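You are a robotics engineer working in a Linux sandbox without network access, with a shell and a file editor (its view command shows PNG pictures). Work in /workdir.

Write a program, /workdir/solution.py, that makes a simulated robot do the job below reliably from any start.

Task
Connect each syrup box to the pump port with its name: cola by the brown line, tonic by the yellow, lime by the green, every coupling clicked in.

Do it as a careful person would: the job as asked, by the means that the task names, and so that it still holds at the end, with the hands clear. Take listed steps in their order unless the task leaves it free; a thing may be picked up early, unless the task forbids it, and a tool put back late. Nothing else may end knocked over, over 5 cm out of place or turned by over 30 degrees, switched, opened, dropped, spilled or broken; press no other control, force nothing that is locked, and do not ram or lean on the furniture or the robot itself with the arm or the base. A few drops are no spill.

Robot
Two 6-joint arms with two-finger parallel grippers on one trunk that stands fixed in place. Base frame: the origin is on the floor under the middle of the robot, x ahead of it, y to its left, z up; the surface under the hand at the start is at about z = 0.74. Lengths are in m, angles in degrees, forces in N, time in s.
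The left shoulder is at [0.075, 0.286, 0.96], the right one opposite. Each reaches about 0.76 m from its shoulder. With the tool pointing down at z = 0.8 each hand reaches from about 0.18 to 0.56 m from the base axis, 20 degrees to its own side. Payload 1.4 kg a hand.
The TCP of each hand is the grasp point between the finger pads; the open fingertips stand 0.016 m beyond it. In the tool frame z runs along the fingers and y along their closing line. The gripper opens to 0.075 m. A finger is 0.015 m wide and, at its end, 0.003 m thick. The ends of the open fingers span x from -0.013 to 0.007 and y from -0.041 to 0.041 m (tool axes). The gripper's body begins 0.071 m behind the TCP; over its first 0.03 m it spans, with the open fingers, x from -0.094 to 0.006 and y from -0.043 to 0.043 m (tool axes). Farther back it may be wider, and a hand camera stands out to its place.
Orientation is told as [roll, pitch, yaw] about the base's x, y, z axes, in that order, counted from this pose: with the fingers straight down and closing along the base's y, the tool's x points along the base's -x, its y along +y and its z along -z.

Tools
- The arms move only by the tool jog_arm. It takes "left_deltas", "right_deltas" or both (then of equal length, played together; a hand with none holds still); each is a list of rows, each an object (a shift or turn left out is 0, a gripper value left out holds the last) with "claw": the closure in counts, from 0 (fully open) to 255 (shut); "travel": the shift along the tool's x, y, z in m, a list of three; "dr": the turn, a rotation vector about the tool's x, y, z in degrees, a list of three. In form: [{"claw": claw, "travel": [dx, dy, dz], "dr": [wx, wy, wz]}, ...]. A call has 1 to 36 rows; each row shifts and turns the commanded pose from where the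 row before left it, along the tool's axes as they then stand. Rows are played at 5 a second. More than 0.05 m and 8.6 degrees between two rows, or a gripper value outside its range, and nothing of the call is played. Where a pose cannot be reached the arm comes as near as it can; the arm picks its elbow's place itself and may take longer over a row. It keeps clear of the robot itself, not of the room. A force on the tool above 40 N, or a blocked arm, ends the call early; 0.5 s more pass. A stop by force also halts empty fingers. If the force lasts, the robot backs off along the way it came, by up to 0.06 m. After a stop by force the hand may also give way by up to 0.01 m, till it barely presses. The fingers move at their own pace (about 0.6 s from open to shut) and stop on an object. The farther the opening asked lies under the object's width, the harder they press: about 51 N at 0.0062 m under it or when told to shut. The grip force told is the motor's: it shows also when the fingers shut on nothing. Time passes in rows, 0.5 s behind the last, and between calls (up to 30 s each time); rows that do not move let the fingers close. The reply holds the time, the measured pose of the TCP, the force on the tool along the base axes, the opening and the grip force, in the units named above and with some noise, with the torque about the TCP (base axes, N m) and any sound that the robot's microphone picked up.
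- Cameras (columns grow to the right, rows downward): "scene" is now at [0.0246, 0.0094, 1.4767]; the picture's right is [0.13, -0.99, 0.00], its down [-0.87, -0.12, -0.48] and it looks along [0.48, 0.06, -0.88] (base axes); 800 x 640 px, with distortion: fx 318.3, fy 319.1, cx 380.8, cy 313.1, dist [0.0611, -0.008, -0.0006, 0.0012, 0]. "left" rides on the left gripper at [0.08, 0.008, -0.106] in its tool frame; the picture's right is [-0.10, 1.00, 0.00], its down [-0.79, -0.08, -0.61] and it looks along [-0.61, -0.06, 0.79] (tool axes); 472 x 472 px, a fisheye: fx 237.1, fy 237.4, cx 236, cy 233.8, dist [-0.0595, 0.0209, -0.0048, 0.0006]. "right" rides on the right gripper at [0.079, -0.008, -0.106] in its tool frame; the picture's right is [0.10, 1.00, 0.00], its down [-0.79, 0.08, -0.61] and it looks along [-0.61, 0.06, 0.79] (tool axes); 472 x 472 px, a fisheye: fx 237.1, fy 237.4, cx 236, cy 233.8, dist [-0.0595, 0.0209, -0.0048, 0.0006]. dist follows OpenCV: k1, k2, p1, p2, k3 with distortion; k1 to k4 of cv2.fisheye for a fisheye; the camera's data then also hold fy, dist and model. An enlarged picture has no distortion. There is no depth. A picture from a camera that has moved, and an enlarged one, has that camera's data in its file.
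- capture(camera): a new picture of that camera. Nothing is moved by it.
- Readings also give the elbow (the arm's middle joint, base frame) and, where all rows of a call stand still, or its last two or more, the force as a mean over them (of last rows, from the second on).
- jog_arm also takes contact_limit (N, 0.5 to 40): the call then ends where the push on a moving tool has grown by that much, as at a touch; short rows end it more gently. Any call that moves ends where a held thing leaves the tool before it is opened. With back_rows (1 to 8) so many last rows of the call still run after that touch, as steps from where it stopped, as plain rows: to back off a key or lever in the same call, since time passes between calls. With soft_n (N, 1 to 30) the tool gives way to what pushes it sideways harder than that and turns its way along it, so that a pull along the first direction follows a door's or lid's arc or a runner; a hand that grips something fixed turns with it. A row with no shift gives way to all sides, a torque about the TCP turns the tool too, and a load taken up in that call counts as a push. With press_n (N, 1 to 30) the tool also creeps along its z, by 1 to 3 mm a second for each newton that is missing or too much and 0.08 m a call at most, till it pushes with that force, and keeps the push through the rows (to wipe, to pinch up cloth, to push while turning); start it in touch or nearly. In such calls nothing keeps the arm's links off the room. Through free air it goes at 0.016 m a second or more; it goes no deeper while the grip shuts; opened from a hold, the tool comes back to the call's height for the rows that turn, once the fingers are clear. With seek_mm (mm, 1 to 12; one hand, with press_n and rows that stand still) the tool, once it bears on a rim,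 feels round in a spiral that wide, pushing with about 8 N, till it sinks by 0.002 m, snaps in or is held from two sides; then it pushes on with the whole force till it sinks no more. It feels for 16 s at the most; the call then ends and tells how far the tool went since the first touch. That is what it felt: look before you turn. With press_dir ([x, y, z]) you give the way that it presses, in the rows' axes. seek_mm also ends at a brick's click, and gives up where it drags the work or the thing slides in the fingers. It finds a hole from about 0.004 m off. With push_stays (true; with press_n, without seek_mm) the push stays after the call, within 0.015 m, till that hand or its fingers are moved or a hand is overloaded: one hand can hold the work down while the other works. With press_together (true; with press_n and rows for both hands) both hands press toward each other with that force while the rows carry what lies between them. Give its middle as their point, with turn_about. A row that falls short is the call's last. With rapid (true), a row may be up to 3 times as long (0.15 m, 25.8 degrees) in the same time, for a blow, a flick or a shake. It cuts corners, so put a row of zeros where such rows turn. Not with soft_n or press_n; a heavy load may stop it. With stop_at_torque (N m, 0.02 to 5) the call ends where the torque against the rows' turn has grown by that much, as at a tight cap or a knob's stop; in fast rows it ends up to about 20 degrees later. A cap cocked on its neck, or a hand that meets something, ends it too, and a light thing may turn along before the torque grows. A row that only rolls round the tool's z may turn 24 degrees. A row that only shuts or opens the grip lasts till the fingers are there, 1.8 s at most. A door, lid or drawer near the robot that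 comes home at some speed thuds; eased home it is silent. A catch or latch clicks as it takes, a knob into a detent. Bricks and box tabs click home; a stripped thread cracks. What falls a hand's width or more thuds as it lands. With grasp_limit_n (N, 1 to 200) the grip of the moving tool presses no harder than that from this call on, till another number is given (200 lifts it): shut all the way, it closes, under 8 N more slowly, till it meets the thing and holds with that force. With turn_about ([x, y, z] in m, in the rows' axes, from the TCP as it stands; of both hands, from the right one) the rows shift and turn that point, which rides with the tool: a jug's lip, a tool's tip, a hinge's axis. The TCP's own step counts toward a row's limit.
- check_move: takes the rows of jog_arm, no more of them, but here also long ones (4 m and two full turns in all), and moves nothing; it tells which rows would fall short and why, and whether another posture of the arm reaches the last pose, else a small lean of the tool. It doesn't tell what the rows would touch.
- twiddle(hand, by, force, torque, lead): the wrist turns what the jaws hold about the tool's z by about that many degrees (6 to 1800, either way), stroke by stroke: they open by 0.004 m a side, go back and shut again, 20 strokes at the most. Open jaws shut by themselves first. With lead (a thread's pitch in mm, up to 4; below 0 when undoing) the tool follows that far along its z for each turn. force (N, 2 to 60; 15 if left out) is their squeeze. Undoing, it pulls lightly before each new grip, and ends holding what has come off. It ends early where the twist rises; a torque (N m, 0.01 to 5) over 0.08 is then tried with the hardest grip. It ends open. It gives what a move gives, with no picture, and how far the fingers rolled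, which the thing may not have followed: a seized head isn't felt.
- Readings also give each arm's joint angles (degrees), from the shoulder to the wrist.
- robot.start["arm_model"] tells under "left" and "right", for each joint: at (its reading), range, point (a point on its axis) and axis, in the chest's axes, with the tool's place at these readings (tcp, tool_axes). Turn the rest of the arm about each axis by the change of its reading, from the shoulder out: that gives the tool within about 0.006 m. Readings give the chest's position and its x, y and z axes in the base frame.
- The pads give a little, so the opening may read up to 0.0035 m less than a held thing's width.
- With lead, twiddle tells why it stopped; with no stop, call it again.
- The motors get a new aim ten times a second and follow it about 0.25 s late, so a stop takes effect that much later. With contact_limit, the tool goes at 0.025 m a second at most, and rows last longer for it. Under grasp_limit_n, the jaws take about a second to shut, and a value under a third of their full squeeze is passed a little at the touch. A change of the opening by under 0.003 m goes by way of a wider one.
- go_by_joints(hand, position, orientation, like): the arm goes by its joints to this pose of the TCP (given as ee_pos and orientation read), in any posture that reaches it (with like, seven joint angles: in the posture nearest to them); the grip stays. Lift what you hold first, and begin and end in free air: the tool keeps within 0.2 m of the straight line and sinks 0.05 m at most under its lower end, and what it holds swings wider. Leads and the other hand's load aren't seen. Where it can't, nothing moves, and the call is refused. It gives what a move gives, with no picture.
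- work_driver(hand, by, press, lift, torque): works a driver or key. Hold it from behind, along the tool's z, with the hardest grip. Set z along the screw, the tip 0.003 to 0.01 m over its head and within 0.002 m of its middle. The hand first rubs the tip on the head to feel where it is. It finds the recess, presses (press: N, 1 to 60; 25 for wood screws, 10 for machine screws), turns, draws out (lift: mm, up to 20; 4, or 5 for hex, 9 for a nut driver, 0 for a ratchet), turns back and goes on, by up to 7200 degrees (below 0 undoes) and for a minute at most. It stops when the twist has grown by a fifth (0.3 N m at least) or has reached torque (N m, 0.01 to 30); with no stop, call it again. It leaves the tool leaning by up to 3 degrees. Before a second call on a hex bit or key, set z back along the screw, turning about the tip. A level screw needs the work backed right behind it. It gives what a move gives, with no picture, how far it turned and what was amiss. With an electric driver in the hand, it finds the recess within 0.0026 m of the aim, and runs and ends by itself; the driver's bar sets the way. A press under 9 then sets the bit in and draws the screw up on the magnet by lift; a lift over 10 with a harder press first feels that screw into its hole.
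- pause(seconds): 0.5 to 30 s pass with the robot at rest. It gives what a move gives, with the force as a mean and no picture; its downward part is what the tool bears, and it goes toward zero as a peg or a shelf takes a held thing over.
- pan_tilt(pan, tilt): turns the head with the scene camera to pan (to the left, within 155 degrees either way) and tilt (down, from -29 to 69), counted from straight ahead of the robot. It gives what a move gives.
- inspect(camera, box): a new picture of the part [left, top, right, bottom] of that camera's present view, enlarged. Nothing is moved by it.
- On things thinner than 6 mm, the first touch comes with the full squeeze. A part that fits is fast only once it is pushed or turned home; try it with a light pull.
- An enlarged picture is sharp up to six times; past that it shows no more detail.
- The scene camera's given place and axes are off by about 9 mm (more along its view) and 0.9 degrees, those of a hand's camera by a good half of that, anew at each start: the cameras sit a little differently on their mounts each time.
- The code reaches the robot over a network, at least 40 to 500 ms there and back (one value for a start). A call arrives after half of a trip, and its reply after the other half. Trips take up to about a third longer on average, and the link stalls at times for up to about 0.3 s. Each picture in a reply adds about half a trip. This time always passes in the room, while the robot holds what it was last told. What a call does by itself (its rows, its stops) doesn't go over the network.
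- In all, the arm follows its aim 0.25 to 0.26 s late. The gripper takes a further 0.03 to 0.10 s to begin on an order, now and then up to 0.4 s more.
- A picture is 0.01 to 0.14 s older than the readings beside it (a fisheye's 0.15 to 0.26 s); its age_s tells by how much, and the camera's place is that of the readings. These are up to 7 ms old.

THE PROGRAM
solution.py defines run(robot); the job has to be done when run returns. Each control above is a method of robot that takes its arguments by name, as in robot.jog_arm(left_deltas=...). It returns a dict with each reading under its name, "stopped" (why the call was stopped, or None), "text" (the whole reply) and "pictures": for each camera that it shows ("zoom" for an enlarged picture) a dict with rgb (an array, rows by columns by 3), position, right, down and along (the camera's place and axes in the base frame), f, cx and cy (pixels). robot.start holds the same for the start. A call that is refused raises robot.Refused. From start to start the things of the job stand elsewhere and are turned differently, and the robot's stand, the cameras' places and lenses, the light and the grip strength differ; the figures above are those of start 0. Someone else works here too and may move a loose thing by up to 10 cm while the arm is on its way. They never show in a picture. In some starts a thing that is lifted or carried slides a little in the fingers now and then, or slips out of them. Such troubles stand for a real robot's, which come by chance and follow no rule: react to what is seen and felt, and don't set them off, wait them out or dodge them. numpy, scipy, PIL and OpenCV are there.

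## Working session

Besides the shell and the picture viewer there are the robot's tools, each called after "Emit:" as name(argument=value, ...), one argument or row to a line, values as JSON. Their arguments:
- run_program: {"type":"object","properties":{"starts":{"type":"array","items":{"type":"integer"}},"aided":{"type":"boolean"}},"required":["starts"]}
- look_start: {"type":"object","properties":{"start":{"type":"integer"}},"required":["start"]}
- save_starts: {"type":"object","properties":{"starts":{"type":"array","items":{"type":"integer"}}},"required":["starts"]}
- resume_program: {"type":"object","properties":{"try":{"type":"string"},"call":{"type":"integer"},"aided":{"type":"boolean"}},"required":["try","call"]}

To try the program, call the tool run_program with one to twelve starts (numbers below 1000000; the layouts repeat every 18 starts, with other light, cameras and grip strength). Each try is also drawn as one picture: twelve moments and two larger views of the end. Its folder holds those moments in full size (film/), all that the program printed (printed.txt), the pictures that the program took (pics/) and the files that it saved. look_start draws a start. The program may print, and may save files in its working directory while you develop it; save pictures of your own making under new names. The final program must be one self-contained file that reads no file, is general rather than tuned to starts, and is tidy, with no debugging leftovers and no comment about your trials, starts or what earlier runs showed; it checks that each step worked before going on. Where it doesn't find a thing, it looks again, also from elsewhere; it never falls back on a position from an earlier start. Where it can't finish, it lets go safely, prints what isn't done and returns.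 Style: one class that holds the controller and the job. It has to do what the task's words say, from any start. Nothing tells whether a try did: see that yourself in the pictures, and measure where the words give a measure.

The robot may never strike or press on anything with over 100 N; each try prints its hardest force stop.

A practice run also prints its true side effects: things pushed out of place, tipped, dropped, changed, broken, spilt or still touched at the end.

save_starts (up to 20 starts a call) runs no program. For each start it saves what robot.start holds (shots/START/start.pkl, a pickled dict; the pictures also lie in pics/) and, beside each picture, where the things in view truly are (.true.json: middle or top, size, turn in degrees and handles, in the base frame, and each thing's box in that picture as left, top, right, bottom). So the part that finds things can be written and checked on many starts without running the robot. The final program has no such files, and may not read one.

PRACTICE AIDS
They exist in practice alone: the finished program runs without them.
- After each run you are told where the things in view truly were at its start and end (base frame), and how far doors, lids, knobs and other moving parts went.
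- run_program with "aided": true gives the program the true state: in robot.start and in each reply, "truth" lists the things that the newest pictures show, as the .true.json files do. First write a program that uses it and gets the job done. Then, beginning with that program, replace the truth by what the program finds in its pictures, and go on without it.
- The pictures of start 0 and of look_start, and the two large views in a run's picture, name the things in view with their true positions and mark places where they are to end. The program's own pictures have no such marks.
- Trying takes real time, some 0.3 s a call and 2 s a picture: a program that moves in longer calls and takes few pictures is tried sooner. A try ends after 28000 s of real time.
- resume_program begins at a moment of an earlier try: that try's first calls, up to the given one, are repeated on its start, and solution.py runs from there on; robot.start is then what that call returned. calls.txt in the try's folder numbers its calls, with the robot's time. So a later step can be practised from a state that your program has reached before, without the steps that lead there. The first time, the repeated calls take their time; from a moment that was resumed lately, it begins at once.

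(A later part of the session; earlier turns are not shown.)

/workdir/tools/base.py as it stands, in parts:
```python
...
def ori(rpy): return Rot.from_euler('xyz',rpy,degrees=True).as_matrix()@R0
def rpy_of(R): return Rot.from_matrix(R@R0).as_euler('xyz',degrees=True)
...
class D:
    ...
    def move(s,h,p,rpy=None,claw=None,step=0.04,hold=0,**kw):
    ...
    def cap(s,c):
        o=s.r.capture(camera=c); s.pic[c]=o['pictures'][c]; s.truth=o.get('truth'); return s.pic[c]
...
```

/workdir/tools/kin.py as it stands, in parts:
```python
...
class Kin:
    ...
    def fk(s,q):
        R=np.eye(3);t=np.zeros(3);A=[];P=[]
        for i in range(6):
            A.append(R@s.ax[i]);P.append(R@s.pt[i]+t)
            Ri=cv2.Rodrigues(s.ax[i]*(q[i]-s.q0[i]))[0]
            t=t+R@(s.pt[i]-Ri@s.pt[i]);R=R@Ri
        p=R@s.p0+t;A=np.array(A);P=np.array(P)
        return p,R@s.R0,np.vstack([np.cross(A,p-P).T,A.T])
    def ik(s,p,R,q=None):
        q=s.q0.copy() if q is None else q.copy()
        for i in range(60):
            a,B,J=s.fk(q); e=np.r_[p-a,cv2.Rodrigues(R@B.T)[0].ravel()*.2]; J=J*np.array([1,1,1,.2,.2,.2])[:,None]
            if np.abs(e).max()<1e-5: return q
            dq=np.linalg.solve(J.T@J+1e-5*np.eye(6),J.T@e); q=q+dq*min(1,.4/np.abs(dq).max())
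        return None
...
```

View /workdir/v/a.png

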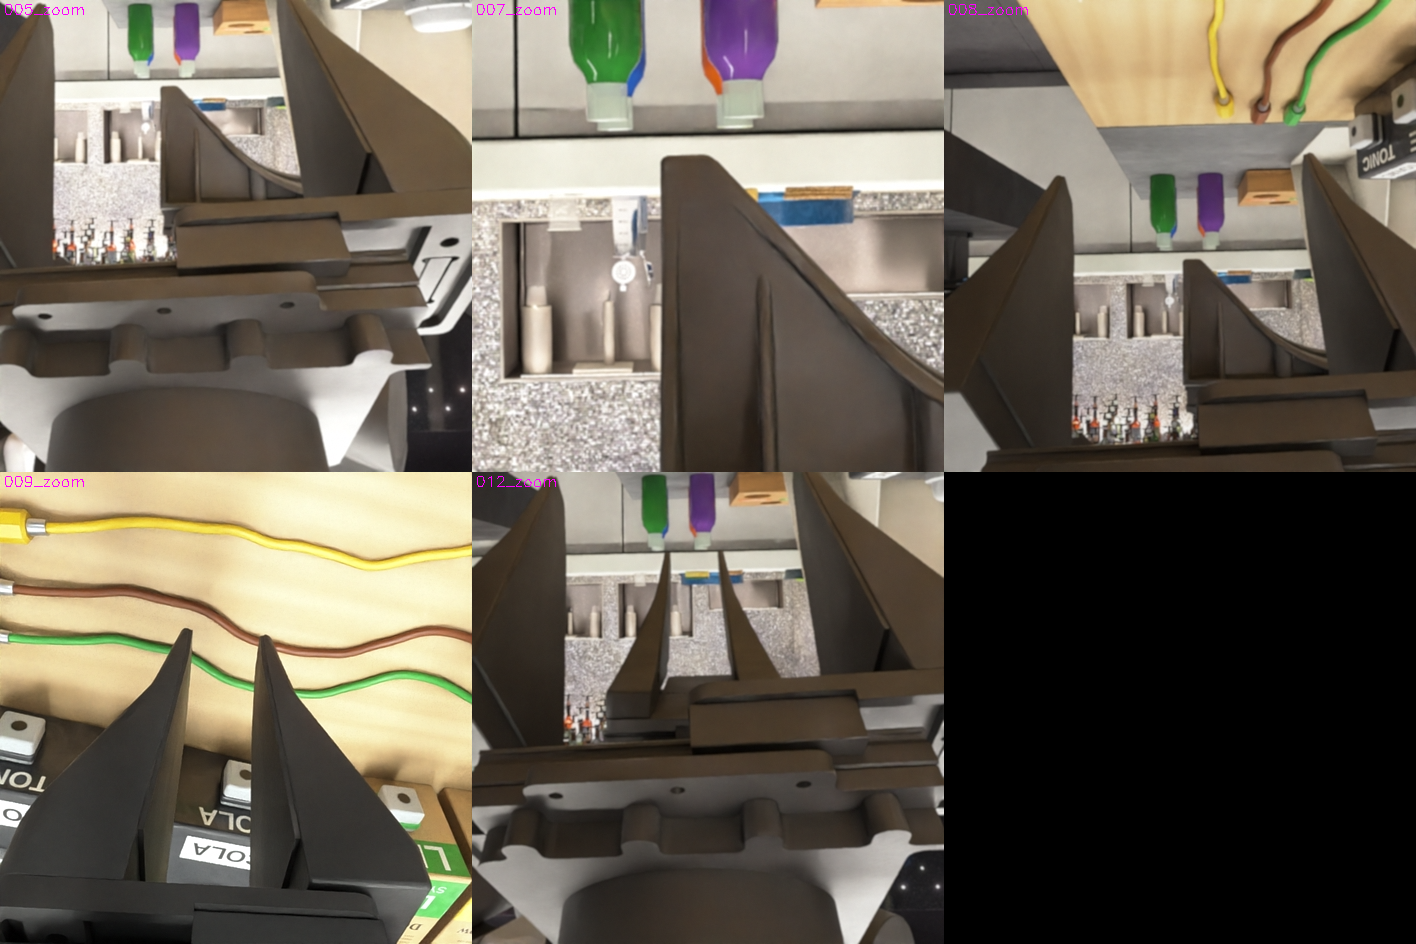

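```bash
cd /workdir; sed -n '/^class Kin/,/^if __name__/p' tools/kin.py | head -n -1 > tools/kin_cls.py; cat tools/base.py tools/kin_cls.py > solution.py; cat >> solution.py <<'E'
def run(robot):
    d=D(robot); h='right'
    K=Kin(robot.start,h)
    def qm(): return K.ik(np.array(d.o[h+'_ee_pos']),ori(d.o[h+'_orientation']),np.radians(np.array(d.o[h+'_joint angles'])[[0,1,3,4,5,6]]))
    d.show=lambda *a:None
    d.move(h,[0.45,-0.12,0.82],[0,-30,0],hold=2)
    print(robot.check_move(right_deltas=[{'travel':[0,0,0]}])['text'])
    print(robot.check_move(right_deltas=[{'travel':[0,0,0.9]}])['text'])
    qc=K.ik(*d.cmd[h],qm()); q00=qc.copy()
    def go(q,hold=1):
        p,R,_=K.fk(q); d.move(h,p,rpy_of(R),hold=hold); print(np.degrees(q-q00).round(2),'lag',np.degrees(q-qm()).round(2),'pos',np.degrees(qm()-q00).round(2),'rd',(np.degrees(qm())-np.array(d.o[h+'_joint angles'])[[0,1,3,4,5,6]]).round(2),d.o[h+'_wrist_force'])
    sg=np.array([1,-1,1,1,1,1])
    for a in [2,2.5,3,3.2,3.4,2.5,2,1.5,1,.5,0,-.5,-1,-1.2,-1.4]: go(q00+np.radians(a)*sg)
    d.o=robot.pause(seconds=3); go(q00+np.radians(-1.4)*sg)
    # dither
    for rep in range(3):
        go(q00+np.radians(2.5*(-1)**rep)*sg); 
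        rows=[];p0,Ra=d.cmd[h]
        for k,a in enumerate(list(np.linspace(2.0,0.2,10))+[0,0]):
            p,R,_=K.fk(q00+np.radians(a)*(-1)**(k+rep+1)*sg*np.array([.5,1,1,1,1,1]))
            rows.append({'travel':(Ra.T@(p-p0)).tolist(),'dr':np.degrees(Rot.from_matrix(Ra.T@R).as_rotvec()).tolist()}); p0,Ra=p,R
        d.o=robot.jog_arm(right_deltas=rows); d.cmd[h]=(p0,Ra); print('dither'); go(q00)
    t=d.o['t']
    d.o=robot.go_by_joints(hand=h,position=[0.45,-0.12,0.83],orientation=[0,-30,0],like=d.o[h+'_joint angles']); print(t,d.o['text'])
    d.cmd[h]=(np.array([0.45,-0.12,0.83]),ori([0,-30,0]))
    d.move(h,[0.30,-0.12,0.80],[0,-30,0],hold=2,claw=130); print(d.o[h+'_ee_pos'],d.o[h+'_width'])
    d.move(h,[0.30,-0.12,0.72],[0,-30,0],contact_limit=5); print('\n'.join(l for l in d.o['text'].split('\n') if not l.startswith('left')))
    d.o=robot.pause(seconds=1);print(d.o[h+'_ee_pos'],d.o[h+'_orientation'],d.o[h+'_wrist_force'])
    d.o=robot.jog_arm(right_deltas=[{'travel':[0,0,0]}]*5,press_n=3,press_dir=[.5,0,.866]);print('\n'.join(l for l in d.o['text'].split('\n') if not l.startswith('left')))
    d.o=robot.jog_arm(right_deltas=[{'travel':[0,0,-.03]}]);print(d.o[h+'_ee_pos'],d.o[h+'_orientation'],d.o[h+'_wrist_force'])
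E
```

```text
(no output)
```

Emit:
run_program(
  starts=[10],
  aided=true,
)

```text
start 10: the program ran to its end; ended at 51 s after 35 calls; force stops 0; side effects: none; picture: runs/005_start10/film.png
truly, at the start (base frame, m): green line middle [0.472, 0.043, 0.744]; green coupling middle [0.473, 0.309, 0.749], turned 177.0 degrees; green coupling middle [0.471, -0.223, 0.749], turned 177.0 degrees; brown line middle [0.435, 0.05, 0.744]; brown coupling middle [0.435, 0.316, 0.749], turned 178.0 degrees; brown coupling middle [0.435, -0.216, 0.749], turned 177.0 degrees; yellow line middle [0.363, 0.071, 0.744]; yellow coupling middle [0.33, 0.334, 0.749], turned -176.0 degrees; yellow coupling middle [0.396, -0.194, 0.749], turned -175.0 degrees; small green bottle middle [0.315, -0.565, 0.802], turned -14.0 degrees; small purple bottle middle [0.4, -0.565, 0.802], turned 5.0 degrees; teal takeaway box left front ear middle [0.357, 0.473, 0.741], turned to 0.0 degrees (shut 90.0, open 0.0); small blue bottle middle [0.315, -0.675, 0.802], turned -7.0 degrees; teal takeaway box left side middle [0.357, 0.578, 0.741], turned to 0.0 degrees (shut 90.0, open 0.0); teal takeaway box wall top middle [0.455, 0.451, 0.741], turned to 0.0 degrees (shut 90.0, open 0.0); teal takeaway box front wall middle [0.455, 0.474, 0.741], turned to -0.0 degrees (shut 90.0, open 0.0)
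truly, at the end (base frame, m): green line middle [0.472, 0.043, 0.744]; green coupling middle [0.473, 0.309, 0.749], turned 177.0 degrees; green coupling middle [0.471, -0.223, 0.749], turned 177.0 degrees; brown line middle [0.435, 0.05, 0.744]; brown coupling middle [0.435, 0.316, 0.749], turned 178.0 degrees; brown coupling middle [0.435, -0.216, 0.749], turned 177.0 degrees; yellow line middle [0.363, 0.071, 0.744]; yellow coupling middle [0.33, 0.334, 0.749], turned -176.0 degrees; yellow coupling middle [0.396, -0.194, 0.749], turned -175.0 degrees; teal takeaway box left front ear middle [0.357, 0.473, 0.741], turned to 0.0 degrees (shut 90.0, open 0.0); teal takeaway box left side middle [0.357, 0.578, 0.741], turned to 0.0 degrees (shut 90.0, open 0.0); syrup pump unit middle [0.608, -0.112, 0.794], turned -97.0 degrees; teal takeaway box wall top middle [0.455, 0.451, 0.741], turned to 0.0 degrees (shut 90.0, open 0.0); teal takeaway box front wall middle [0.455, 0.474, 0.741], turned to -0.0 degrees (shut 90.0, open 0.0); teal takeaway box inner wall middle [0.455, 0.429, 0.741], turned to 0.0 degrees (shut 90.0, open 0.0); teal takeaway box middle [0.455, 0.578, 0.741], turned 0.0 degrees
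truly, parts that move: teal takeaway box left front ear turns from 90 (shut) to 0 (open) degrees: 0 at the start, 0 to 0 on the way, 0 at the end; teal takeaway box left side turns from 90 (shut) to 0 (open) degrees: 0 at the start, 0 to 0 on the way, 0 at the end; teal takeaway box wall top turns from 90 (shut) to 0 (open) degrees: 0 at the start, 0 to 0 on the way, 0 at the end; teal takeaway box front wall turns from 90 (shut) to 0 (open) degrees: -0 at the start, -0 to -0 on the way, -0 at the end; teal takeaway box inner wall turns from 90 (shut) to 0 (open) degrees: 0 at the start, 0 to 0 on the way, 0 at the end
0.07  0.06 -0.   -0.  ] [-0.9, 1.1, -0.3]
[ 2.5 -2.5  2.5  2.5  2.5  2.5] lag [ 0.25 -1.36  0.66  0.81  0.93  0.67] pos [ 2.25 -1.14  1.84  1.69  1.57  1.83] rd [ 0.03  0.09 -0.01 -0.1  -0.05 -0.06] [1.2, -0.1, -0.9]
dither
[0. 0. 0. 0. 0. 0.] lag [-0.22  0.59 -0.52 -0.41 -0.24 -0.18] pos [ 0.22 -0.59  0.52  0.41  0.24  0.18] rd [ 0.    0.13 -0.12  0.03  0.02 -0.  ] [-0.9, -0.5, -0.2]
40.9 t: 41.8
left_ee_pos: [0.2724, 0.4544, 0.9949]
left_orientation: [0.2, 0.5, 0.5]
left_wrist_force: [-0.3, 0.3, -1.3]
left_ft_torque: [-0.02, -0.02, -0.01]
left_width: 0.075
left_finger_force: 0.1
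left_joint angles: [-30.9, 6.3, 0.0, 94.7, 79.4, 90.4, -30.4]
left_elbow: [0.1021, 0.3257, 1.224]
right_ee_pos: [0.4473, -0.1204, 0.8241]
right_orientation: [-0.4, -29.7, 0.2]
right_wrist_force: [-2.0, -1.0, -0.5]
right_ft_torque: [-0.01, 0.01, 0.01]
right_width: 0.0749
right_finger_force: 0.1
right_joint angles: [27.7, 27.8, 0.0, 108.9, 16.7, 103.6, 24.5]
right_elbow: [0.1864, -0.2335, 1.1946]
chest position: [-0.0001, -0.0001, 0.9603]
chest axes: [[1.0, 0.0, 0.0], [0.0, 1.0, 0.0], [0.0, 0.0, 1.0]]
head pan, tilt: [3.9, 51.2]
[0.3094, -0.1226, 0.797] 0.0372
t: 46.4
right_ee_pos: [0.3166, -0.1171, 0.7612]
right_orientation: [0.7, -29.7, 0.1]
right_wrist_force: [-2.6, -1.3, 6.5]
right_ft_torque: [0.14, 0.04, 0.05]
right_width: 0.0368
right_finger_force: 0.0
right_joint angles: [40.4, 20.5, 0.0, 140.5, -5.0, 108.2, 36.3]
right_elbow: [0.1437, -0.2265, 1.2047]
right joints allow a turn about the tool's z of: [80.0, -160.0]
chest position: [-0.0002, -0.0001, 0.9603]
chest axes: [[1.0, 0.0, 0.0001], [0.0, 1.0, 0.0], [-0.0001, 0.0, 1.0]]
head pan, tilt: [3.9, 51.2]
stopped in row 3 (right hand): the force on the tool changed by as much as was asked; the commanded pose now lies on the row's line, as far along as the tool got
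[0.3166, -0.1171, 0.7613] [0.7, -29.7, 0.1] [-0.2, -0.8, 3.4]
t: 49.8
right_ee_pos: [0.3166, -0.1173, 0.7611]
right_orientation: [0.6, -29.7, 0.0]
right_wrist_force: [-0.7, -0.7, 2.9]
right_mean force: [-0.83, -1.03, 3.27]
right_ft_torque: [0.08, 0.05, 0.05]
right_width: 0.0369
right_finger_force: 0.2
right_joint angles: [40.4, 20.6, 0.0, 140.5, -5.0, 108.2, 36.3]
right_elbow: [0.1437, -0.2265, 1.2047]
right joints allow a turn about the tool's z of: [80.0, -160.0]
chest position: [-0.0001, -0.0001, 0.9603]
chest axes: [[1.0, 0.0, 0.0001], [0.0, 1.0, 0.0], [-0.0001, 0.0, 1.0]]
head pan, tilt: [3.9, 51.2]
[0.3164, -0.1167, 0.7616] [0.7, -29.7, 0.1] [-0.1, -0.6, 2.2]
```

```bash
cd /workdir; head -c 7000 runs/005_start10/printed.txt | grep -v '^left\|^chest\|^head'
```

```text
every row is in reach
right hand would fall short: row 1 (row 1: the arm is stretched; short by 0.58 m and 0.0 degrees; no clear posture reaches the last pose from here)
[ 2. -2.  2.  2.  2.  2.] lag [ 0.24 -0.86  0.55  0.85  0.87  0.73] pos [ 1.76 -1.14  1.45  1.15  1.13  1.27] rd [ 0.05  0.09 -0.1  -0.03  0.01 -0.01] [1.3, -0.6, -0.4]
[ 2.5 -2.5  2.5  2.5  2.5  2.5] lag [ 0.22 -1.31  0.43  0.99  0.69  0.64] pos [ 2.28 -1.19  2.07  1.51  1.81  1.86] rd [ 0.07  0.14 -0.08 -0.08 -0.01 -0.02] [2.3, 0.2, -1.1]
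[ 3. -3.  3.  3.  3.  3.] lag [ 0.54 -1.48  0.89  0.62  0.98  0.76] pos [ 2.46 -1.52  2.11  2.38  2.02  2.24] rd [-0.06  0.11 -0.14 -0.01 -0.   -0.04] [1.8, 1.0, -1.1]
[ 3.2 -3.2  3.2  3.2  3.2  3.2] lag [ 0.24 -1.39  0.63  0.86  0.75  0.48] pos [ 2.96 -1.81  2.57  2.34  2.45  2.72] rd [ 0.05  0.12 -0.08 -0.05  0.02  0.04] [1.6, 1.1, -0.6]
[ 3.4 -3.4  3.4  3.4  3.4  3.4] lag [ 0.4  -1.33  0.45  0.98  0.81  0.6 ] pos [ 3.   -2.07  2.95  2.42  2.59  2.8 ] rd [-0.02  0.15 -0.1   0.04 -0.03  0.02] [1.9, 0.8, -0.2]
[ 2.5 -2.5  2.5  2.5  2.5  2.5] lag [-0.23 -0.43 -0.55  0.16 -0.16 -0.25] pos [ 2.73 -2.07  3.05  2.34  2.66  2.75] rd [ 0.01  0.06  0.01 -0.14  0.03  0.07] [-0.2, 0.6, -0.3]
[ 2. -2.  2.  2.  2.  2.] lag [-0.22  0.01 -0.96 -0.39 -0.48 -0.66] pos [ 2.22 -2.01  2.96  2.39  2.48  2.66] rd [ 0.01  0.12 -0.09  0.01 -0.04 -0.03] [-0.9, 0.1, -0.1]
[ 1.5 -1.5  1.5  1.5  1.5  1.5] lag [-0.34  0.45 -0.65 -0.82 -0.55 -0.71] pos [ 1.84 -1.95  2.15  2.32  2.05  2.21] rd [ 0.02  0.08 -0.   -0.06 -0.07 -0.07] [-0.8, -0.2, -0.1]
[ 1. -1.  1.  1.  1.  1.] lag [-0.36  0.94 -1.13 -0.5  -0.57 -0.67] pos [ 1.36 -1.94  2.13  1.5   1.57  1.67] rd [ 0.04  0.09 -0.01 -0.09 -0.05 -0.01] [-2.3, -0.9, 0.0]
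[ 0.5 -0.5  0.5  0.5  0.5  0.5] lag [-0.29  1.09 -0.97 -0.76 -0.46 -0.55] pos [ 0.79 -1.59  1.47  1.26  0.96  1.05] rd [-0.02  0.04  0.03 -0.13 -0.06 -0.14] [-1.7, -0.6, -0.2]
[0. 0. 0. 0. 0. 0.] lag [-0.41  1.03 -0.68 -1.22 -0.66 -0.65] pos [ 0.41 -1.03  0.68  1.22  0.66  0.65] rd [-0.01  0.1  -0.06 -0.06  0.03  0.06] [-1.3, -0.1, 0.1]
[-0.5  0.5 -0.5 -0.5 -0.5 -0.5] lag [-0.49  1.01 -0.83 -1.11 -0.69 -0.67] pos [-0.01 -0.51  0.33  0.61  0.19  0.17] rd [-0.03  0.12 -0.02 -0.07 -0.03 -0.01] [-1.7, -0.5, 1.4]
[-1.  1. -1. -1. -1. -1.] lag [-0.44  1.03 -1.08 -0.65 -0.6  -0.63] pos [-0.56 -0.03  0.08 -0.35 -0.4  -0.37] rd [ 0.03  0.1  -0.06 -0.04 -0.02 -0.06] [-1.1, -0.9, 0.2]
[-1.2  1.2 -1.2 -1.2 -1.2 -1.2] lag [-0.53  1.04 -0.99 -0.71 -0.74 -0.67] pos [-0.67  0.16 -0.21 -0.49 -0.46 -0.53] rd [ 0.01  0.09 -0.06 -0.08 -0.08 -0.01] [-2.2, -0.1, 1.2]
[-1.4  1.4 -1.4 -1.4 -1.4 -1.4] lag [-0.57  1.22 -1.14 -0.86 -0.77 -0.54] pos [-0.83  0.18 -0.26 -0.54 -0.63 -0.86] rd [ 0.06  0.11 -0.01 -0.02 -0.05 -0.04] [-2.6, -1.1, 0.9]
[-1.4  1.4 -1.4 -1.4 -1.4 -1.4] lag [-0.53  1.13 -1.01 -0.82 -0.84 -0.57] pos [-0.87  0.27 -0.39 -0.58 -0.56 -0.83] rd [ 0.01  0.1  -0.04 -0.06  0.02 -0.01] [-1.5, -1.0, 0.6]
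[ 2.5 -2.5  2.5  2.5  2.5  2.5] lag [ 0.14 -1.32  0.44  0.92  1.01  0.56] pos [ 2.36 -1.18  2.06  1.58  1.49  1.94] rd [ 0.05  0.05 -0.08 -0.01 -0.03 -0.04] [1.4, 1.0, -0.3]
dither
[0. 0. 0. 0. 0. 0.] lag [-0.26  0.8  -0.63 -0.44 -0.35 -0.29] pos [ 0.26 -0.8   0.63  0.44  0.35  0.29] rd [ 0.04  0.13 -0.11 -0.04  0.03  0.  ] [-1.7, -1.0, 0.1]
[-2.5  2.5 -2.5 -2.5 -2.5 -2.5] lag [-0.15  1.17 -1.28 -0.78 -0.58 -0.63] pos [-2.35  1.33 -1.22 -1.72 -1.92 -1.87] rd [ 0.03  0.06 -0.07 -0.1  -0.04 -0.05] [-1.7, -0.2, -0.1]
dither
[0. 0. 0. 0. 0. 0.] lag [ 0.06 -1.02  0.22  0.36  0.28  0.22] pos [-0.06  1.02 -0.22 -0.36 -0.28 -0.22] rd [ 0.02  0.15 -0.07  0.06 -0.   -0.  ] [-0.9, 1.1, -0.3]
[ 2.5 -2.5  2.5  2.5  2.5  2.5] lag [ 0.25 -1.36  0.66  0.81  0.93  0.67] pos [ 2.25 -1.14  1.84  1.69  1.57  1.83] rd [ 0.03  0.09 -0.01 -0.1  -0.05 -0.06] [1.2, -0.1, -0.9]
dither
[0. 0. 0. 0. 0. 0.] lag [-0.22  0.59 -0.52 -0.41 -0.24 -0.18] pos [ 0.22 -0.59  0.52  0.41  0.24  0.18] rd [ 0.    0.13 -0.12  0.03  0.02 -0.  ] [-0.9, -0.5, -0.2]
40.9 t: 41.8
right_ee_pos: [0.4473, -0.1204, 0.8241]
right_orientation: [-0.4, -29.7, 0.2]
right_wrist_force: [-2.0, -1.0, -0.5]
right_ft_torque: [-0.01, 0.01, 0.01]
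right_width: 0.0749
right_finger_force: 0.1
right_joint angles: [27.7, 27.8, 0.0, 108.9, 16.7, 103.6, 24.5]
right_elbow: [0.1864, -0.2335, 1.1946]
[0.3094, -0.1226, 0.797] 0.0372
t: 46.4
right_ee_pos: [0.3166, -0.1171, 0.7612]
right_orientation: [0.7, -29.7, 0.1]
right_wrist_force: [-2.6, -1.3, 6.5]
right_ft_torque: [0.14, 0.04, 0.05]
right_width: 0.0368
right_finger_force: 0.0
right_joint angles: [40.4, 20.5, 0.0, 140.5, -5.0, 108.2, 36.3]
right_elbow: [0.1437, -0.2265, 1.2047]
right joints allow a turn about the tool's z of: [80.0, -160.0]
stopped in row 3 (right hand): the force on the tool changed by as much as was asked; the commanded pose now lies on the row's line, as far along as the tool got
[0.3166, -0.1171, 0.7613] [0.7, -29.7, 0.1] [-0.2, -0.8, 3.4]
t: 49.8
right_ee_pos: [0.3166, -0.1173, 0.7611]
right_orientation: [0.6, -29.7, 0.0]
right_wrist_force: [-0.7, -0.7, 2.9]
right_mean force: [-0.83, -1.03, 3.27]
right_ft_torque: [0.08, 0.05, 0.05]
right_width: 0.0369
right_finger_force: 0.2
right_joint angles: [40.4, 20.6, 0.0, 140.5, -5.0, 108.2, 36.3]
right_elbow: [0.1437, -0.2265, 1.2047]
right joints allow a turn about the tool's z of: [80.0, -160.0]
[0.3164, -0.1167, 0.7616] [0.7, -29.7, 0.1] [-0.1, -0.6, 2.2]
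```

```bash
cd /workdir; cat tools/base.py tools/kin_cls.py > solution.py; cat >> solution.py <<'E'
def run(robot):
    d=D(robot); h='right'
    K=Kin(robot.start,h)
    def qm(): return K.ik(np.array(d.o[h+'_ee_pos']),ori(d.o[h+'_orientation']),np.radians(np.array(d.o[h+'_joint angles'])[[0,1,3,4,5,6]]))
    log=[]
    def show(*a):
        q=qm(); qc=K.ik(*d.cmd[h],q); J=K.fk(q)[2]; w=np.r_[d.o.get(h+'_mean force',d.o[h+'_wrist_force']),d.o[h+'_ft_torque']]
        log.append((q,qc,J,w))
        print('c',d.cmd[h][0].round(3),'p',d.o[h+'_ee_pos'],d.o[h+'_orientation'],'lag',np.degrees(qc-q).round(1),'tau',(-J.T@w).round(2),'w',w.round(1),d.o['stopped'] or '')
    d.show=show
    d.move(h,[0.32,-0.22,0.82],[0,-30,0],hold=3,claw=255)
    for z in [.76,.75,.74,.73,.72,.70,.68,.72,.76,.80]:
        d.move(h,[0.32,-0.22,z],hold=3,step=.01)
    d.move(h,[0.49,-0.15,0.80],[0,-45,0],hold=3)
    d.move(h,[0.50,-0.15,0.77],[0,-45,0],hold=3)
    for x in [.53,.55,.57,.59,.61,.63]:
        d.move(h,[x,-0.15,0.77],hold=3,step=.01)
    d.cap('right')
    d.move(h,[0.47,-0.15,0.80],hold=3)
    pickle.dump(log,open('log.pkl','wb'))
E
```

```text
(no output)
```

Emit:
run_program(
  starts=[10],
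  aided=true,
)

```text
start 10: the program ran to its end; ended at 39 s after 21 calls; force stops 3, the hardest at 54 N; side effects: none; picture: runs/006_start10/film.png
truly, at the start (base frame, m): green line middle [0.472, 0.043, 0.744]; green coupling middle [0.473, 0.309, 0.749], turned 177.0 degrees; green coupling middle [0.471, -0.223, 0.749], turned 177.0 degrees; brown line middle [0.435, 0.05, 0.744]; brown coupling middle [0.435, 0.316, 0.749], turned 178.0 degrees; brown coupling middle [0.435, -0.216, 0.749], turned 177.0 degrees; yellow line middle [0.363, 0.071, 0.744]; yellow coupling middle [0.33, 0.334, 0.749], turned -176.0 degrees; yellow coupling middle [0.396, -0.194, 0.749], turned -175.0 degrees; small green bottle middle [0.315, -0.565, 0.802], turned -14.0 degrees; small purple bottle middle [0.4, -0.565, 0.802], turned 5.0 degrees; teal takeaway box left front ear middle [0.357, 0.473, 0.741], turned to 0.0 degrees (shut 90.0, open 0.0); small blue bottle middle [0.315, -0.675, 0.802], turned -7.0 degrees; teal takeaway box left side middle [0.357, 0.578, 0.741], turned to 0.0 degrees (shut 90.0, open 0.0); teal takeaway box wall top middle [0.455, 0.451, 0.741], turned to 0.0 degrees (shut 90.0, open 0.0); teal takeaway box front wall middle [0.455, 0.474, 0.741], turned to -0.0 degrees (shut 90.0, open 0.0)
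truly, at the end (base frame, m): green line middle [0.472, 0.043, 0.744]; green coupling middle [0.473, 0.309, 0.749], turned 177.0 degrees; green coupling middle [0.471, -0.223, 0.749], turned 177.0 degrees; brown line middle [0.435, 0.05, 0.744]; brown coupling middle [0.435, 0.316, 0.749], turned 178.0 degrees; brown coupling middle [0.435, -0.216, 0.749], turned 177.0 degrees; yellow line middle [0.363, 0.071, 0.744]; yellow coupling middle [0.33, 0.334, 0.749], turned -176.0 degrees; yellow coupling middle [0.396, -0.194, 0.749], turned -175.0 degrees; syrup pump unit middle [0.608, -0.112, 0.794], turned -97.0 degrees; teal takeaway box left front ear middle [0.357, 0.473, 0.741], turned to 0.0 degrees (shut 90.0, open 0.0); teal takeaway box left side middle [0.357, 0.578, 0.741], turned to 0.0 degrees (shut 90.0, open 0.0); lime syrup box middle [0.621, 0.1, 0.786], turned -90.0 degrees; teal takeaway box wall top middle [0.455, 0.451, 0.741], turned to 0.0 degrees (shut 90.0, open 0.0); teal takeaway box front wall middle [0.455, 0.474, 0.741], turned to -0.0 degrees (shut 90.0, open 0.0); teal takeaway box inner wall middle [0.455, 0.429, 0.741], turned to 0.0 degrees (shut 90.0, open 0.0)
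truly, parts that move: teal takeaway box left front ear turns from 90 (shut) to 0 (open) degrees: 0 at the start, 0 to 0 on the way, 0 at the end; teal takeaway box left side turns from 90 (shut) to 0 (open) degrees: 0 at the start, 0 to 0 on the way, 0 at the end; teal takeaway box wall top turns from 90 (shut) to 0 (open) degrees: 0 at the start, 0 to 0 on the way, 0 at the end; teal takeaway box front wall turns from 90 (shut) to 0 (open) degrees: -0 at the start, -0 to -0 on the way, -0 at the end; teal takeaway box inner wall turns from 90 (shut) to 0 (open) degrees: 0 at the start, 0 to 0 on the way, 0 at the end
   1.1] tau [-1.04  6.76  0.48 -0.35  0.02  0.05] w [-15.4  -0.8  38.4   0.    0.1   0. ] stopped in row 4 (right hand): the force on the tool passed its limit at 48 N (the readings are from after the stop); the commanded pose is now the measured one
c [ 0.32 -0.22  0.72] p [0.3155, -0.221, 0.7899] [-2.1, -29.7, 2.5] lag [ -1.1  21.7   2.1 -24.5  -1.2   1.1] tau [ 0.06 -0.39 -0.46 -0.21 -0.02  0.07] w [-0.2 -0.5 -1.2 -0.   0.   0. ] 
c [ 0.32 -0.22  0.76] p [0.3155, -0.221, 0.8286] [-2.2, -29.5, 2.5] lag [ -1.1  17.7   5.6 -24.2  -1.3   1.1] tau [ 0.14 -0.43 -0.5  -0.16 -0.06  0.03] w [ 0.  -0.5 -1.6 -0.   0.   0. ] 
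c [ 0.32 -0.22  0.8 ] p [0.3157, -0.2195, 0.867] [-2.0, -29.4, 2.4] lag [ -1.3  12.8   8.4 -22.2  -1.2   0.8] tau [ 0.1  -0.31 -0.4  -0.09 -0.03  0.02] w [ 0.1 -0.4 -1.3  0.  -0.   0. ] 
c [ 0.49 -0.15  0.8 ] p [0.4802, -0.1476, 0.8752] [-1.2, -44.7, 1.8] lag [ -1.   12.    3.7 -16.2  -0.5   0.4] tau [ 0.15 -0.17 -0.57 -0.34 -0.04  0.01] w [-1.4 -0.9 -0.1  0.   0.   0. ] 
c [ 0.5  -0.15  0.77] p [0.4916, -0.145, 0.8454] [-1.7, -44.8, 2.3] lag [ -1.4  12.6   2.3 -15.4  -0.9   0.5] tau [ 0.19 -0.06 -0.45 -0.28 -0.05 -0.01] w [-1.3 -0.8  0.3  0.   0.  -0. ] 
c [ 0.53 -0.15  0.77] p [0.5263, -0.1424, 0.8528] [-1.5, -46.8, 1.8] lag [ -1.6  12.2   1.9 -12.6  -1.8   0.5] tau [-0.01 -0.19 -0.64 -0.37 -0.04  0.01] w [-1.9 -0.6  0.   0.  -0.  -0. ] 
c [ 0.55 -0.15  0.77] p [0.5463, -0.1419, 0.853] [-1.5, -46.8, 1.8] lag [ -1.6  11.6   1.8 -11.9  -1.8   0.5] tau [-0.02 -0.12 -0.65 -0.38 -0.05  0.02] w [-2.2 -0.6  0.2  0.  -0.  -0. ] 
c [ 0.57 -0.15  0.77] p [0.5669, -0.141, 0.8547] [-1.5, -46.8, 1.8] lag [ -1.6  11.1   2.  -11.7  -1.8   0.5] tau [ 0.23 -0.16 -0.65 -0.4  -0.12 -0.01] w [-2.  -1.   0.1  0.  -0.  -0.1] 
c [ 0.59 -0.15  0.77] p [0.5868, -0.141, 0.8546] [-1.6, -46.8, 1.8] lag [ -1.6  10.6   1.9 -11.   -1.8   0.5] tau [-0.06 -0.09 -0.59 -0.4  -0.03  0.05] w [-2.2 -0.6  0.2 -0.  -0.   0. ] 
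c [ 0.61 -0.15  0.77] p [0.6069, -0.1398, 0.8561] [-1.5, -46.9, 1.8] lag [ -1.6  10.3   1.9 -10.6  -1.7   0.5] tau [-0.11 -0.26 -0.86 -0.57 -0.01  0.05] w [-3.  -0.7  0.1 -0.  -0.   0. ] 
c [ 0.63 -0.15  0.77] p [0.6275, -0.1393, 0.8579] [-1.4, -47.0, 1.7] lag [ -1.6   9.9   2.1 -10.3  -1.7   0.5] tau [-0.13 -0.18 -0.72 -0.52 -0.03  0.02] w [-2.8 -0.5  0.2 -0.  -0.  -0. ] 
c [ 0.47 -0.15  0.8 ] p [0.4687, -0.1444, 0.8701] [-2.5, -44.3, 3.5] lag [ -1.1  10.    6.3 -17.3  -0.6   1.5] tau [-0.07  0.08  0.41  0.24  0.04 -0.02] w [ 1.2  0.6 -0.  -0.   0.   0. ]
```

```bash
cd /workdir; cat runs/006_start10/printed.txt | sed 's/  */ /g'; ls runs/006_start10
```

```text
c [ 0.32 -0.22 0.82] p [0.3229, -0.2179, 0.8254] [0.6, -30.4, 0.3] lag [ 0.1 0.8 0.7 -0.9 0.7 0.5] tau [ 0.05 0.16 0.17 0.01 -0.02 -0. ] w [ 0. -0.1 0.8 0. 0. -0. ] 
c [ 0.32 -0.22 0.76] p [0.3229, -0.2175, 0.764] [0.6, -30.4, 0.2] lag [ 0. 0.8 0.4 -0.6 0.6 0.3] tau [ 0.03 0.09 0.03 -0.02 -0.03 0.07] w [ 0. -0.4 0.6 -0. 0. 0.1] 
c [ 0.32 -0.22 0.75] p [0.3223, -0.2177, 0.7584] [0.5, -30.3, 0.3] lag [-0. 2.3 0.5 -2.3 0.5 0.3] tau [-0.27 2.64 0.36 -0.11 -0. 0.06] w [-5.2 -0.7 14.9 -0. 0.1 0. ] 
c [ 0.32 -0.22 0.74] p [0.3209, -0.2193, 0.7549] [-0.2, -30.0, 0.4] lag [-0.1 4.5 0.6 -5.2 -0.1 0.2] tau [-0.62 5.86 0.08 -0.56 -0.05 0.07] w [-13.4 -1.7 34.6 -0. 0.2 -0. ] 
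c [ 0.32 -0.22 0.73] p [0.3227, -0.2192, 0.7579] [-1.3, -31.0, 1.8] lag [-0.7 8.5 0.5 -8.2 -1. 1. ] tau [-0.78 4.34 0.04 -0.42 0.11 0.05] w [-10.7 -0.4 25.7 0. 0.2 0. ] stopped in row 2 (right hand): the force on the tool passed its limit at 54 N (the readings are from after the stop); the commanded pose is now the measured one
c [ 0.32 -0.22 0.72] p [0.3226, -0.219, 0.7577] [-1.1, -31.0, 1.6] lag [ -0.7 11.7 0.4 -11.3 -0.9 0.9] tau [-0.57 4.66 0.28 -0.31 -0.04 0.11] w [-10.3 -1.2 26.9 -0. 0.2 0. ] 
c [ 0.32 -0.22 0.7 ] p [0.3227, -0.2191, 0.7587] [-1.3, -31.0, 1.8] lag [ -0.8 18.7 -0. -17.9 -1. 1. ] tau [-0.17 2.34 0.25 -0.08 -0.05 0.04] w [-4.8 -0.9 13.1 0. 0. 0. ] stopped in row 3 (right hand): the force on the tool passed its limit at 51 N (the readings are from after the stop); the commanded pose is now the measured one
c [ 0.32 -0.22 0.68] p [0.3228, -0.2192, 0.7587] [-1.6, -31.1, 2.0] lag [ -0.9 25.3 -1.1 -23.5 -1.3 1.1] tau [-1.04 6.76 0.48 -0.35 0.02 0.05] w [-15.4 -0.8 38.4 0. 0.1 0. ] stopped in row 4 (right hand): the force on the tool passed its limit at 48 N (the readings are from after the stop); the commanded pose is now the measured one
c [ 0.32 -0.22 0.72] p [0.3155, -0.221, 0.7899] [-2.1, -29.7, 2.5] lag [ -1.1 21.7 2.1 -24.5 -1.2 1.1] tau [ 0.06 -0.39 -0.46 -0.21 -0.02 0.07] w [-0.2 -0.5 -1.2 -0. 0. 0. ] 
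c [ 0.32 -0.22 0.76] p [0.3155, -0.221, 0.8286] [-2.2, -29.5, 2.5] lag [ -1.1 17.7 5.6 -24.2 -1.3 1.1] tau [ 0.14 -0.43 -0.5 -0.16 -0.06 0.03] w [ 0. -0.5 -1.6 -0. 0. 0. ] 
c [ 0.32 -0.22 0.8 ] p [0.3157, -0.2195, 0.867] [-2.0, -29.4, 2.4] lag [ -1.3 12.8 8.4 -22.2 -1.2 0.8] tau [ 0.1 -0.31 -0.4 -0.09 -0.03 0.02] w [ 0.1 -0.4 -1.3 0. -0. 0. ] 
c [ 0.49 -0.15 0.8 ] p [0.4802, -0.1476, 0.8752] [-1.2, -44.7, 1.8] lag [ -1. 12. 3.7 -16.2 -0.5 0.4] tau [ 0.15 -0.17 -0.57 -0.34 -0.04 0.01] w [-1.4 -0.9 -0.1 0. 0. 0. ] 
c [ 0.5 -0.15 0.77] p [0.4916, -0.145, 0.8454] [-1.7, -44.8, 2.3] lag [ -1.4 12.6 2.3 -15.4 -0.9 0.5] tau [ 0.19 -0.06 -0.45 -0.28 -0.05 -0.01] w [-1.3 -0.8 0.3 0. 0. -0. ] 
c [ 0.53 -0.15 0.77] p [0.5263, -0.1424, 0.8528] [-1.5, -46.8, 1.8] lag [ -1.6 12.2 1.9 -12.6 -1.8 0.5] tau [-0.01 -0.19 -0.64 -0.37 -0.04 0.01] w [-1.9 -0.6 0. 0. -0. -0. ] 
c [ 0.55 -0.15 0.77] p [0.5463, -0.1419, 0.853] [-1.5, -46.8, 1.8] lag [ -1.6 11.6 1.8 -11.9 -1.8 0.5] tau [-0.02 -0.12 -0.65 -0.38 -0.05 0.02] w [-2.2 -0.6 0.2 0. -0. -0. ] 
c [ 0.57 -0.15 0.77] p [0.5669, -0.141, 0.8547] [-1.5, -46.8, 1.8] lag [ -1.6 11.1 2. -11.7 -1.8 0.5] tau [ 0.23 -0.16 -0.65 -0.4 -0.12 -0.01] w [-2. -1. 0.1 0. -0. -0.1] 
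c [ 0.59 -0.15 0.77] p [0.5868, -0.141, 0.8546] [-1.6, -46.8, 1.8] lag [ -1.6 10.6 1.9 -11. -1.8 0.5] tau [-0.06 -0.09 -0.59 -0.4 -0.03 0.05] w [-2.2 -0.6 0.2 -0. -0. 0. ] 
c [ 0.61 -0.15 0.77] p [0.6069, -0.1398, 0.8561] [-1.5, -46.9, 1.8] lag [ -1.6 10.3 1.9 -10.6 -1.7 0.5] tau [-0.11 -0.26 -0.86 -0.57 -0.01 0.05] w [-3. -0.7 0.1 -0. -0. 0. ] 
c [ 0.63 -0.15 0.77] p [0.6275, -0.1393, 0.8579] [-1.4, -47.0, 1.7] lag [ -1.6 9.9 2.1 -10.3 -1.7 0.5] tau [-0.13 -0.18 -0.72 -0.52 -0.03 0.02] w [-2.8 -0.5 0.2 -0. -0. -0. ] 
c [ 0.47 -0.15 0.8 ] p [0.4687, -0.1444, 0.8701] [-2.5, -44.3, 3.5] lag [ -1.1 10. 6.3 -17.3 -0.6 1.5] tau [-0.07 0.08 0.41 0.24 0.04 -0.02] w [ 1.2 0.6 -0. -0. 0. 0. ] 
calls.txt
film
film.png
log.pkl
pics
printed.txt
solution.py
```

```bash
cd /workdir; mkdir -p src; cat > src/a_geom.py <<'E'
"""Connects the three syrup boxes to the pump ports of the same name."""
import itertools
from types import SimpleNamespace

import cv2
import numpy as np
from scipy import ndimage
from scipy.optimize import least_squares
from scipy.spatial.transform import Rotation

HANDS = ("left", "right")
LINES = {"LIME": "green", "COLA": "brown", "TONIC": "yellow"}
TABLE = 0.74

# The coupling, in its own frame: x toward the nose, z up, origin in the middle of the eight-sided body.
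BODY_LENGTH, BODY_WIDTH, NOSE_LENGTH = 0.030, 0.018, 0.014
# A port, in its own frame: x into the hole, z up, origin in the hole's mouth.
HOLE_HEIGHT, HOLE_RADIUS, BLOCK_WIDTH, BLOCK_DEPTH = 0.040, 0.005, 0.028, 0.022

FINGER_CORNER = np.array([0.007, 0.0, 0.016])
JOINTS = [0, 1, 3, 4, 5, 6]
STIFFNESS = np.array([80.0, 80.0, 80.0, 10.0, 10.0, 10.0])
FRICTION_LAG = np.radians([0.25, 1.15, 0.6, 0.7, 0.65, 0.6])
FINGERS_DOWN = np.diag([-1.0, 1.0, -1.0])


# ---------------------------------------------------------------- poses and kinematics

def pose(position=(0, 0, 0), rotation=np.eye(3)):
    result = np.eye(4)
    result[:3, :3], result[:3, 3] = rotation, position
    return result


def turn(roll=0.0, pitch=0.0, yaw=0.0):
    return Rotation.from_euler("xyz", [roll, pitch, yaw], degrees=True).as_matrix()


def rodrigues(vector):
    return cv2.Rodrigues(np.asarray(vector, float))[0]


def rotvec(rotation):
    return Rotation.from_matrix(rotation).as_rotvec()


def inverse(frame):
    return pose(-frame[:3, :3].T @ frame[:3, 3], frame[:3, :3].T)


def apply(frame, points):
    return np.asarray(points, float) @ frame[:3, :3].T + frame[:3, 3]


def nudged(frame, step):
    """The frame shifted by step[:3] and turned by step[3:], both in its own axes."""
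    return frame @ pose(step[:3], rodrigues(step[3:]))


def offset(frame, other):
    """The step that takes frame to other."""
    between = inverse(frame) @ other
    return np.r_[between[:3, 3], rotvec(between[:3, :3])]


def heading(frame):
    return np.degrees(np.arctan2(frame[1, 0], frame[0, 0]))


def tool_pose(position, tilt=0.0, yaw=0.0):
    """Fingers down, then leant forward by tilt, then turned by yaw."""
    return pose(position, turn(0, -tilt, yaw) @ FINGERS_DOWN)


def arm_chain(start, hand):
    model = start["arm_model"][hand]
    chest = pose(start["chest position"], np.transpose(start["chest axes"]))
    axes = np.array(model["axis"])[JOINTS] @ chest[:3, :3].T
    tool = Rotation.from_matrix(chest[:3, :3] @ np.transpose(model["tool_axes"])).as_matrix()
    return SimpleNamespace(rest=np.radians(model["at"])[JOINTS], limits=np.radians(model["range"])[JOINTS],
                           points=apply(chest, model["point"])[JOINTS], tool=pose(apply(chest, model["tcp"]), tool),
                           axes=axes / np.linalg.norm(axes, axis=1, keepdims=True))


def forward(chain, joints):
    """The tool's pose and Jacobian."""
    frame, axes, points = np.eye(4), [], []
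    for axis, point, angle in zip(chain.axes, chain.points, joints - chain.rest):
        axes.append(frame[:3, :3] @ axis)
        points.append(apply(frame, point))
        rotation = rodrigues(axis * angle)
        frame = frame @ pose(point - rotation @ point, rotation)
    frame = frame @ chain.tool
    return frame, np.hstack([np.cross(axes, frame[:3, 3] - np.array(points)), axes]).T


def solve_joints(chain, goal, joints):
    """The joint angles near the given ones that put the tool at goal, or None."""
    weights = np.array([1, 1, 1, 0.2, 0.2, 0.2])
    for _ in range(60):
        frame, jacobian = forward(chain, joints)
        error = weights * np.r_[goal[:3, 3] - frame[:3, 3], rotvec(goal[:3, :3] @ frame[:3, :3].T)]
        if np.abs(error).max() < 1e-5:
            return joints
        jacobian = jacobian * weights[:, None]
        step = np.linalg.solve(jacobian.T @ jacobian + 1e-5 * np.eye(6), jacobian.T @ error)
        joints = joints + step * min(1.0, 0.4 / np.abs(step).max())
    return None


# ---------------------------------------------------------------- cameras

def camera_pose(picture):
    axes = np.transpose([picture["right"], picture["down"], picture["along"]])
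    return pose(picture["position"], Rotation.from_matrix(axes).as_matrix())


def project(picture, points):
    """Pixels of points given in the camera's frame."""
    points = np.reshape(points, (-1, 3))
    focal = np.array([picture["f"], picture.get("fy", picture["f"])])
    k = picture.get("dist")
    if picture.get("model") == "fisheye":
        radius = np.maximum(np.hypot(points[:, 0], points[:, 1]), 1e-9)
        angle = np.arctan2(radius, points[:, 2])
        plane = points[:, :2] * (angle * np.polyval([*k[::-1], 1], angle ** 2) / radius)[:, None]
    else:
        plane = points[:, :2] / np.maximum(points[:, 2:], 1e-3)
        if k is not None:
            x, y = np.clip(plane, -2, 2).T
            square = x * x + y * y
            radial = np.polyval([k[4], k[1], k[0], 1], square)
            plane = np.c_[x * radial + 2 * k[2] * x * y + k[3] * (square + 2 * x * x),
                          y * radial + 2 * k[3] * x * y + k[2] * (square + 2 * y * y)]
    return plane * focal + [picture["cx"], picture["cy"]]


def rays(picture, pixels):
    """Lines of sight, in the camera's frame, through pixels of an enlarged picture."""
    plane = (np.reshape(pixels, (-1, 2)) - [picture["cx"], picture["cy"]]) / picture["f"]
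    return np.c_[plane, np.ones(len(plane))]


def on_level(picture, pixels, height):
    """Where the lines of sight through pixels of an enlarged picture meet a level plane."""
    camera = camera_pose(picture)
    lines = rays(picture, pixels) @ camera[:3, :3].T
    return camera[:3, 3] + lines * (height - camera[2, 3]) / lines[:, 2:]

E
cat > src/exp1.py <<'E'
import pickle
np.set_printoptions(precision=4,suppress=True,linewidth=200)
class M:
    def __init__(s,robot):
        s.robot=robot; s.reply=robot.start
        s.chain={h:arm_chain(robot.start,h) for h in HANDS}
        s.aim={h:s.read(h) for h in HANDS}
        s.fish={h:robot.start['pictures'][h] for h in HANDS}
        s.mount={h:inverse(s.read(h))@camera_pose(s.fish[h]) for h in HANDS}
        s.truth={}; s.note(robot.start); s.rec=[]
    def note(s,o):
        for t in o.get('truth') or []:
            k=t['name']+('' if 'coupling' not in t['name'] else ' L' if t['centre'][1]>.08 else ' R'); s.truth[k]=t
    def read(s,h): return pose(s.reply[h+'_ee_pos'],turn(*s.reply[h+'_orientation'])@FINGERS_DOWN)
    def joints(s,h,f=None): return solve_joints(s.chain[h],s.read(h) if f is None else f,np.radians(s.reply[h+'_joint angles'])[JOINTS])
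    def play(s,h,poses,width=None,step=.04,hold=1,**kw):
        rows=[];at=s.aim[h]
        for g in poses:
            d=offset(at,g); n=int(max(1,np.ceil(np.linalg.norm(d[:3])/step),np.ceil(np.degrees(np.linalg.norm(d[3:]))/8)))
            a=at
            for i in range(1,n+1):
                b=nudged(at,d*i/n); e=offset(a,b); rows.append({'travel':e[:3].tolist(),'dr':np.degrees(e[3:]).tolist()}); a=b
            at=g
        rows+=[{'travel':[0,0,0]} for _ in range(hold)]
        if width is not None: rows[0]['claw']=int(round(255*(1-width/.075)))
        s.reply=s.robot.jog_arm(**{h+'_deltas':rows},**kw); s.aim[h]=at
        extra=[l for l in s.reply['text'].split('\n') if not l.startswith(('left_','right_','t:','chest','head')) and 'joints allow' not in l]
        if extra: print('   !',s.reply['t'],extra)
        if s.reply['stopped']: s.aim[h]=s.read(h)
    def place(s,h,goal,sign,n=2,**kw):
        q=s.joints(h,goal); lag=FRICTION_LAG*sign
        for i in range(n):
            s.play(h,[forward(s.chain[h],q-1.2*FRICTION_LAG*sign-np.radians(.7)*sign)[0]],hold=1,**kw)
            s.play(h,[forward(s.chain[h],q+lag)[0]],step=.008,hold=2)
            e=q-s.joints(h); lag=lag+e
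            print('  place',np.degrees(e).round(2),((goal-s.read(h))[:3,3]*1e3).round(1))
    def zoom(s,h,pt_tool,half,tag):
        uv=project(s.fish[h],apply(inverse(s.mount[h]),pt_tool))[0]
        o=s.robot.inspect(camera=h,box=[int(uv[0]-half),int(uv[1]-half),int(uv[0]+half),int(uv[1]+half)]); s.note(o)
        s.rec.append(dict(tag=tag,hand=h,pic=o['pictures']['zoom'],tool=s.read(h),width=s.reply[h+'_width'],truth=dict(s.truth)))
def run(robot):
    m=M(robot)
    m.play('left',[tool_pose([.27,.46,.99])]); m.play('right',[tool_pose([.27,-.42,.99])])
    robot.pan_tilt(pan=5,tilt=60)
    o=robot.capture(camera='scene'); m.note(o); sp=o['pictures']['scene']
    m.rec.append(dict(tag='scene',pic=sp,truth=dict(m.truth)))
    for k in m.truth:
        if 'coupling' in k or 'syrup' in k: print(k,m.truth[k]['centre'],m.truth[k]['yaw'])
    for name,col in LINES.items():
        for h,side,yaw in(('left','L',90),('right','R',-90)):
            t=m.truth[f'{col} coupling {side}']; c=np.array(t['centre']); print(col,side)
            R=tool_pose([0,0,0],30,yaw)[:3,:3]; ax=turn(0,0,yaw)[:,0]
            g=pose(c-.006*ax+[0,0,-.007]-R@FINGER_CORNER,R); up=pose([0,0,.03])
            m.play(h,[pose([0,0,.1])@g,up@g],width=.075,hold=2)
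            m.zoom(h,FINGER_CORNER,85,'open '+col)
            m.play(h,[up@g],width=.036,hold=2)
            m.zoom(h,FINGER_CORNER+[.008,0,.012],60,'hover '+col)
            e=(up@g-m.read(h))[:3,3]; e[2]=0
            m.play(h,[pose(e)@g],step=.008,hold=2); print('  at',((g-m.read(h))[:3,3]*1e3).round(1),m.reply[h+'_wrist_force'])
            m.zoom(h,FINGER_CORNER,45,'down '+col)
            m.play(h,[m.aim[h]],width=0,hold=5); print('  grip',m.reply[h+'_width'],m.reply[h+'_finger_force'])
            m.zoom(h,FINGER_CORNER,45,'shut '+col)
            m.play(h,[pose([0,0,.06])@g],step=.02)
            if side=='L':
                b=m.truth[name.lower()+' syrup box']; P=pose([*b['centre'][:2],.78],turn(0,0,b['yaw']+90))@pose([-.081,0,0])
            else:
                b=m.truth.get('syrup pump unit') or dict(centre=[.6,-.11],yaw=-90); P=pose([*b['centre'][:2],.78],turn(0,0,b['yaw']+90))@pose([-.081,{'COLA':.08,'LIME':0,'TONIC':-.08}[name],0])
            held=inverse(g)@pose(c,turn(0,0,yaw))
            pre=lambda gap:P@pose([-gap-.029,0,0])@inverse(held)
            m.play(h,[pose([0,0,.04])@pre(.05),pre(.04)],hold=2)
            m.zoom(h,FINGER_CORNER+[-.02,0,0],100,'far '+col)
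            m.zoom(h,FINGER_CORNER+[-.012,0,0],45,'far45 '+col)
            sg=np.sign(m.joints(h,pre(.01))-m.joints(h,pre(.02)))
            m.place(h,pre(.015),sg,n=3)
            m.zoom(h,FINGER_CORNER+[-.012,0,0],45,'near '+col)
            m.play(h,[pose([0,0,.04])@pre(.05)])
            m.play(h,[pose([0,0,.06])@g,pose([0,0,.006])@g]); m.play(h,[m.aim[h]],width=.036,hold=3)
            m.play(h,[pose([0,0,.12])@g,tool_pose([.3,.4 if h=='left' else -.36,.95])])
    pickle.dump(m.rec,open('rec.pkl','wb'))
E
cat src/a_geom.py src/exp1.py > solution.py
```

```text
(no output)
```

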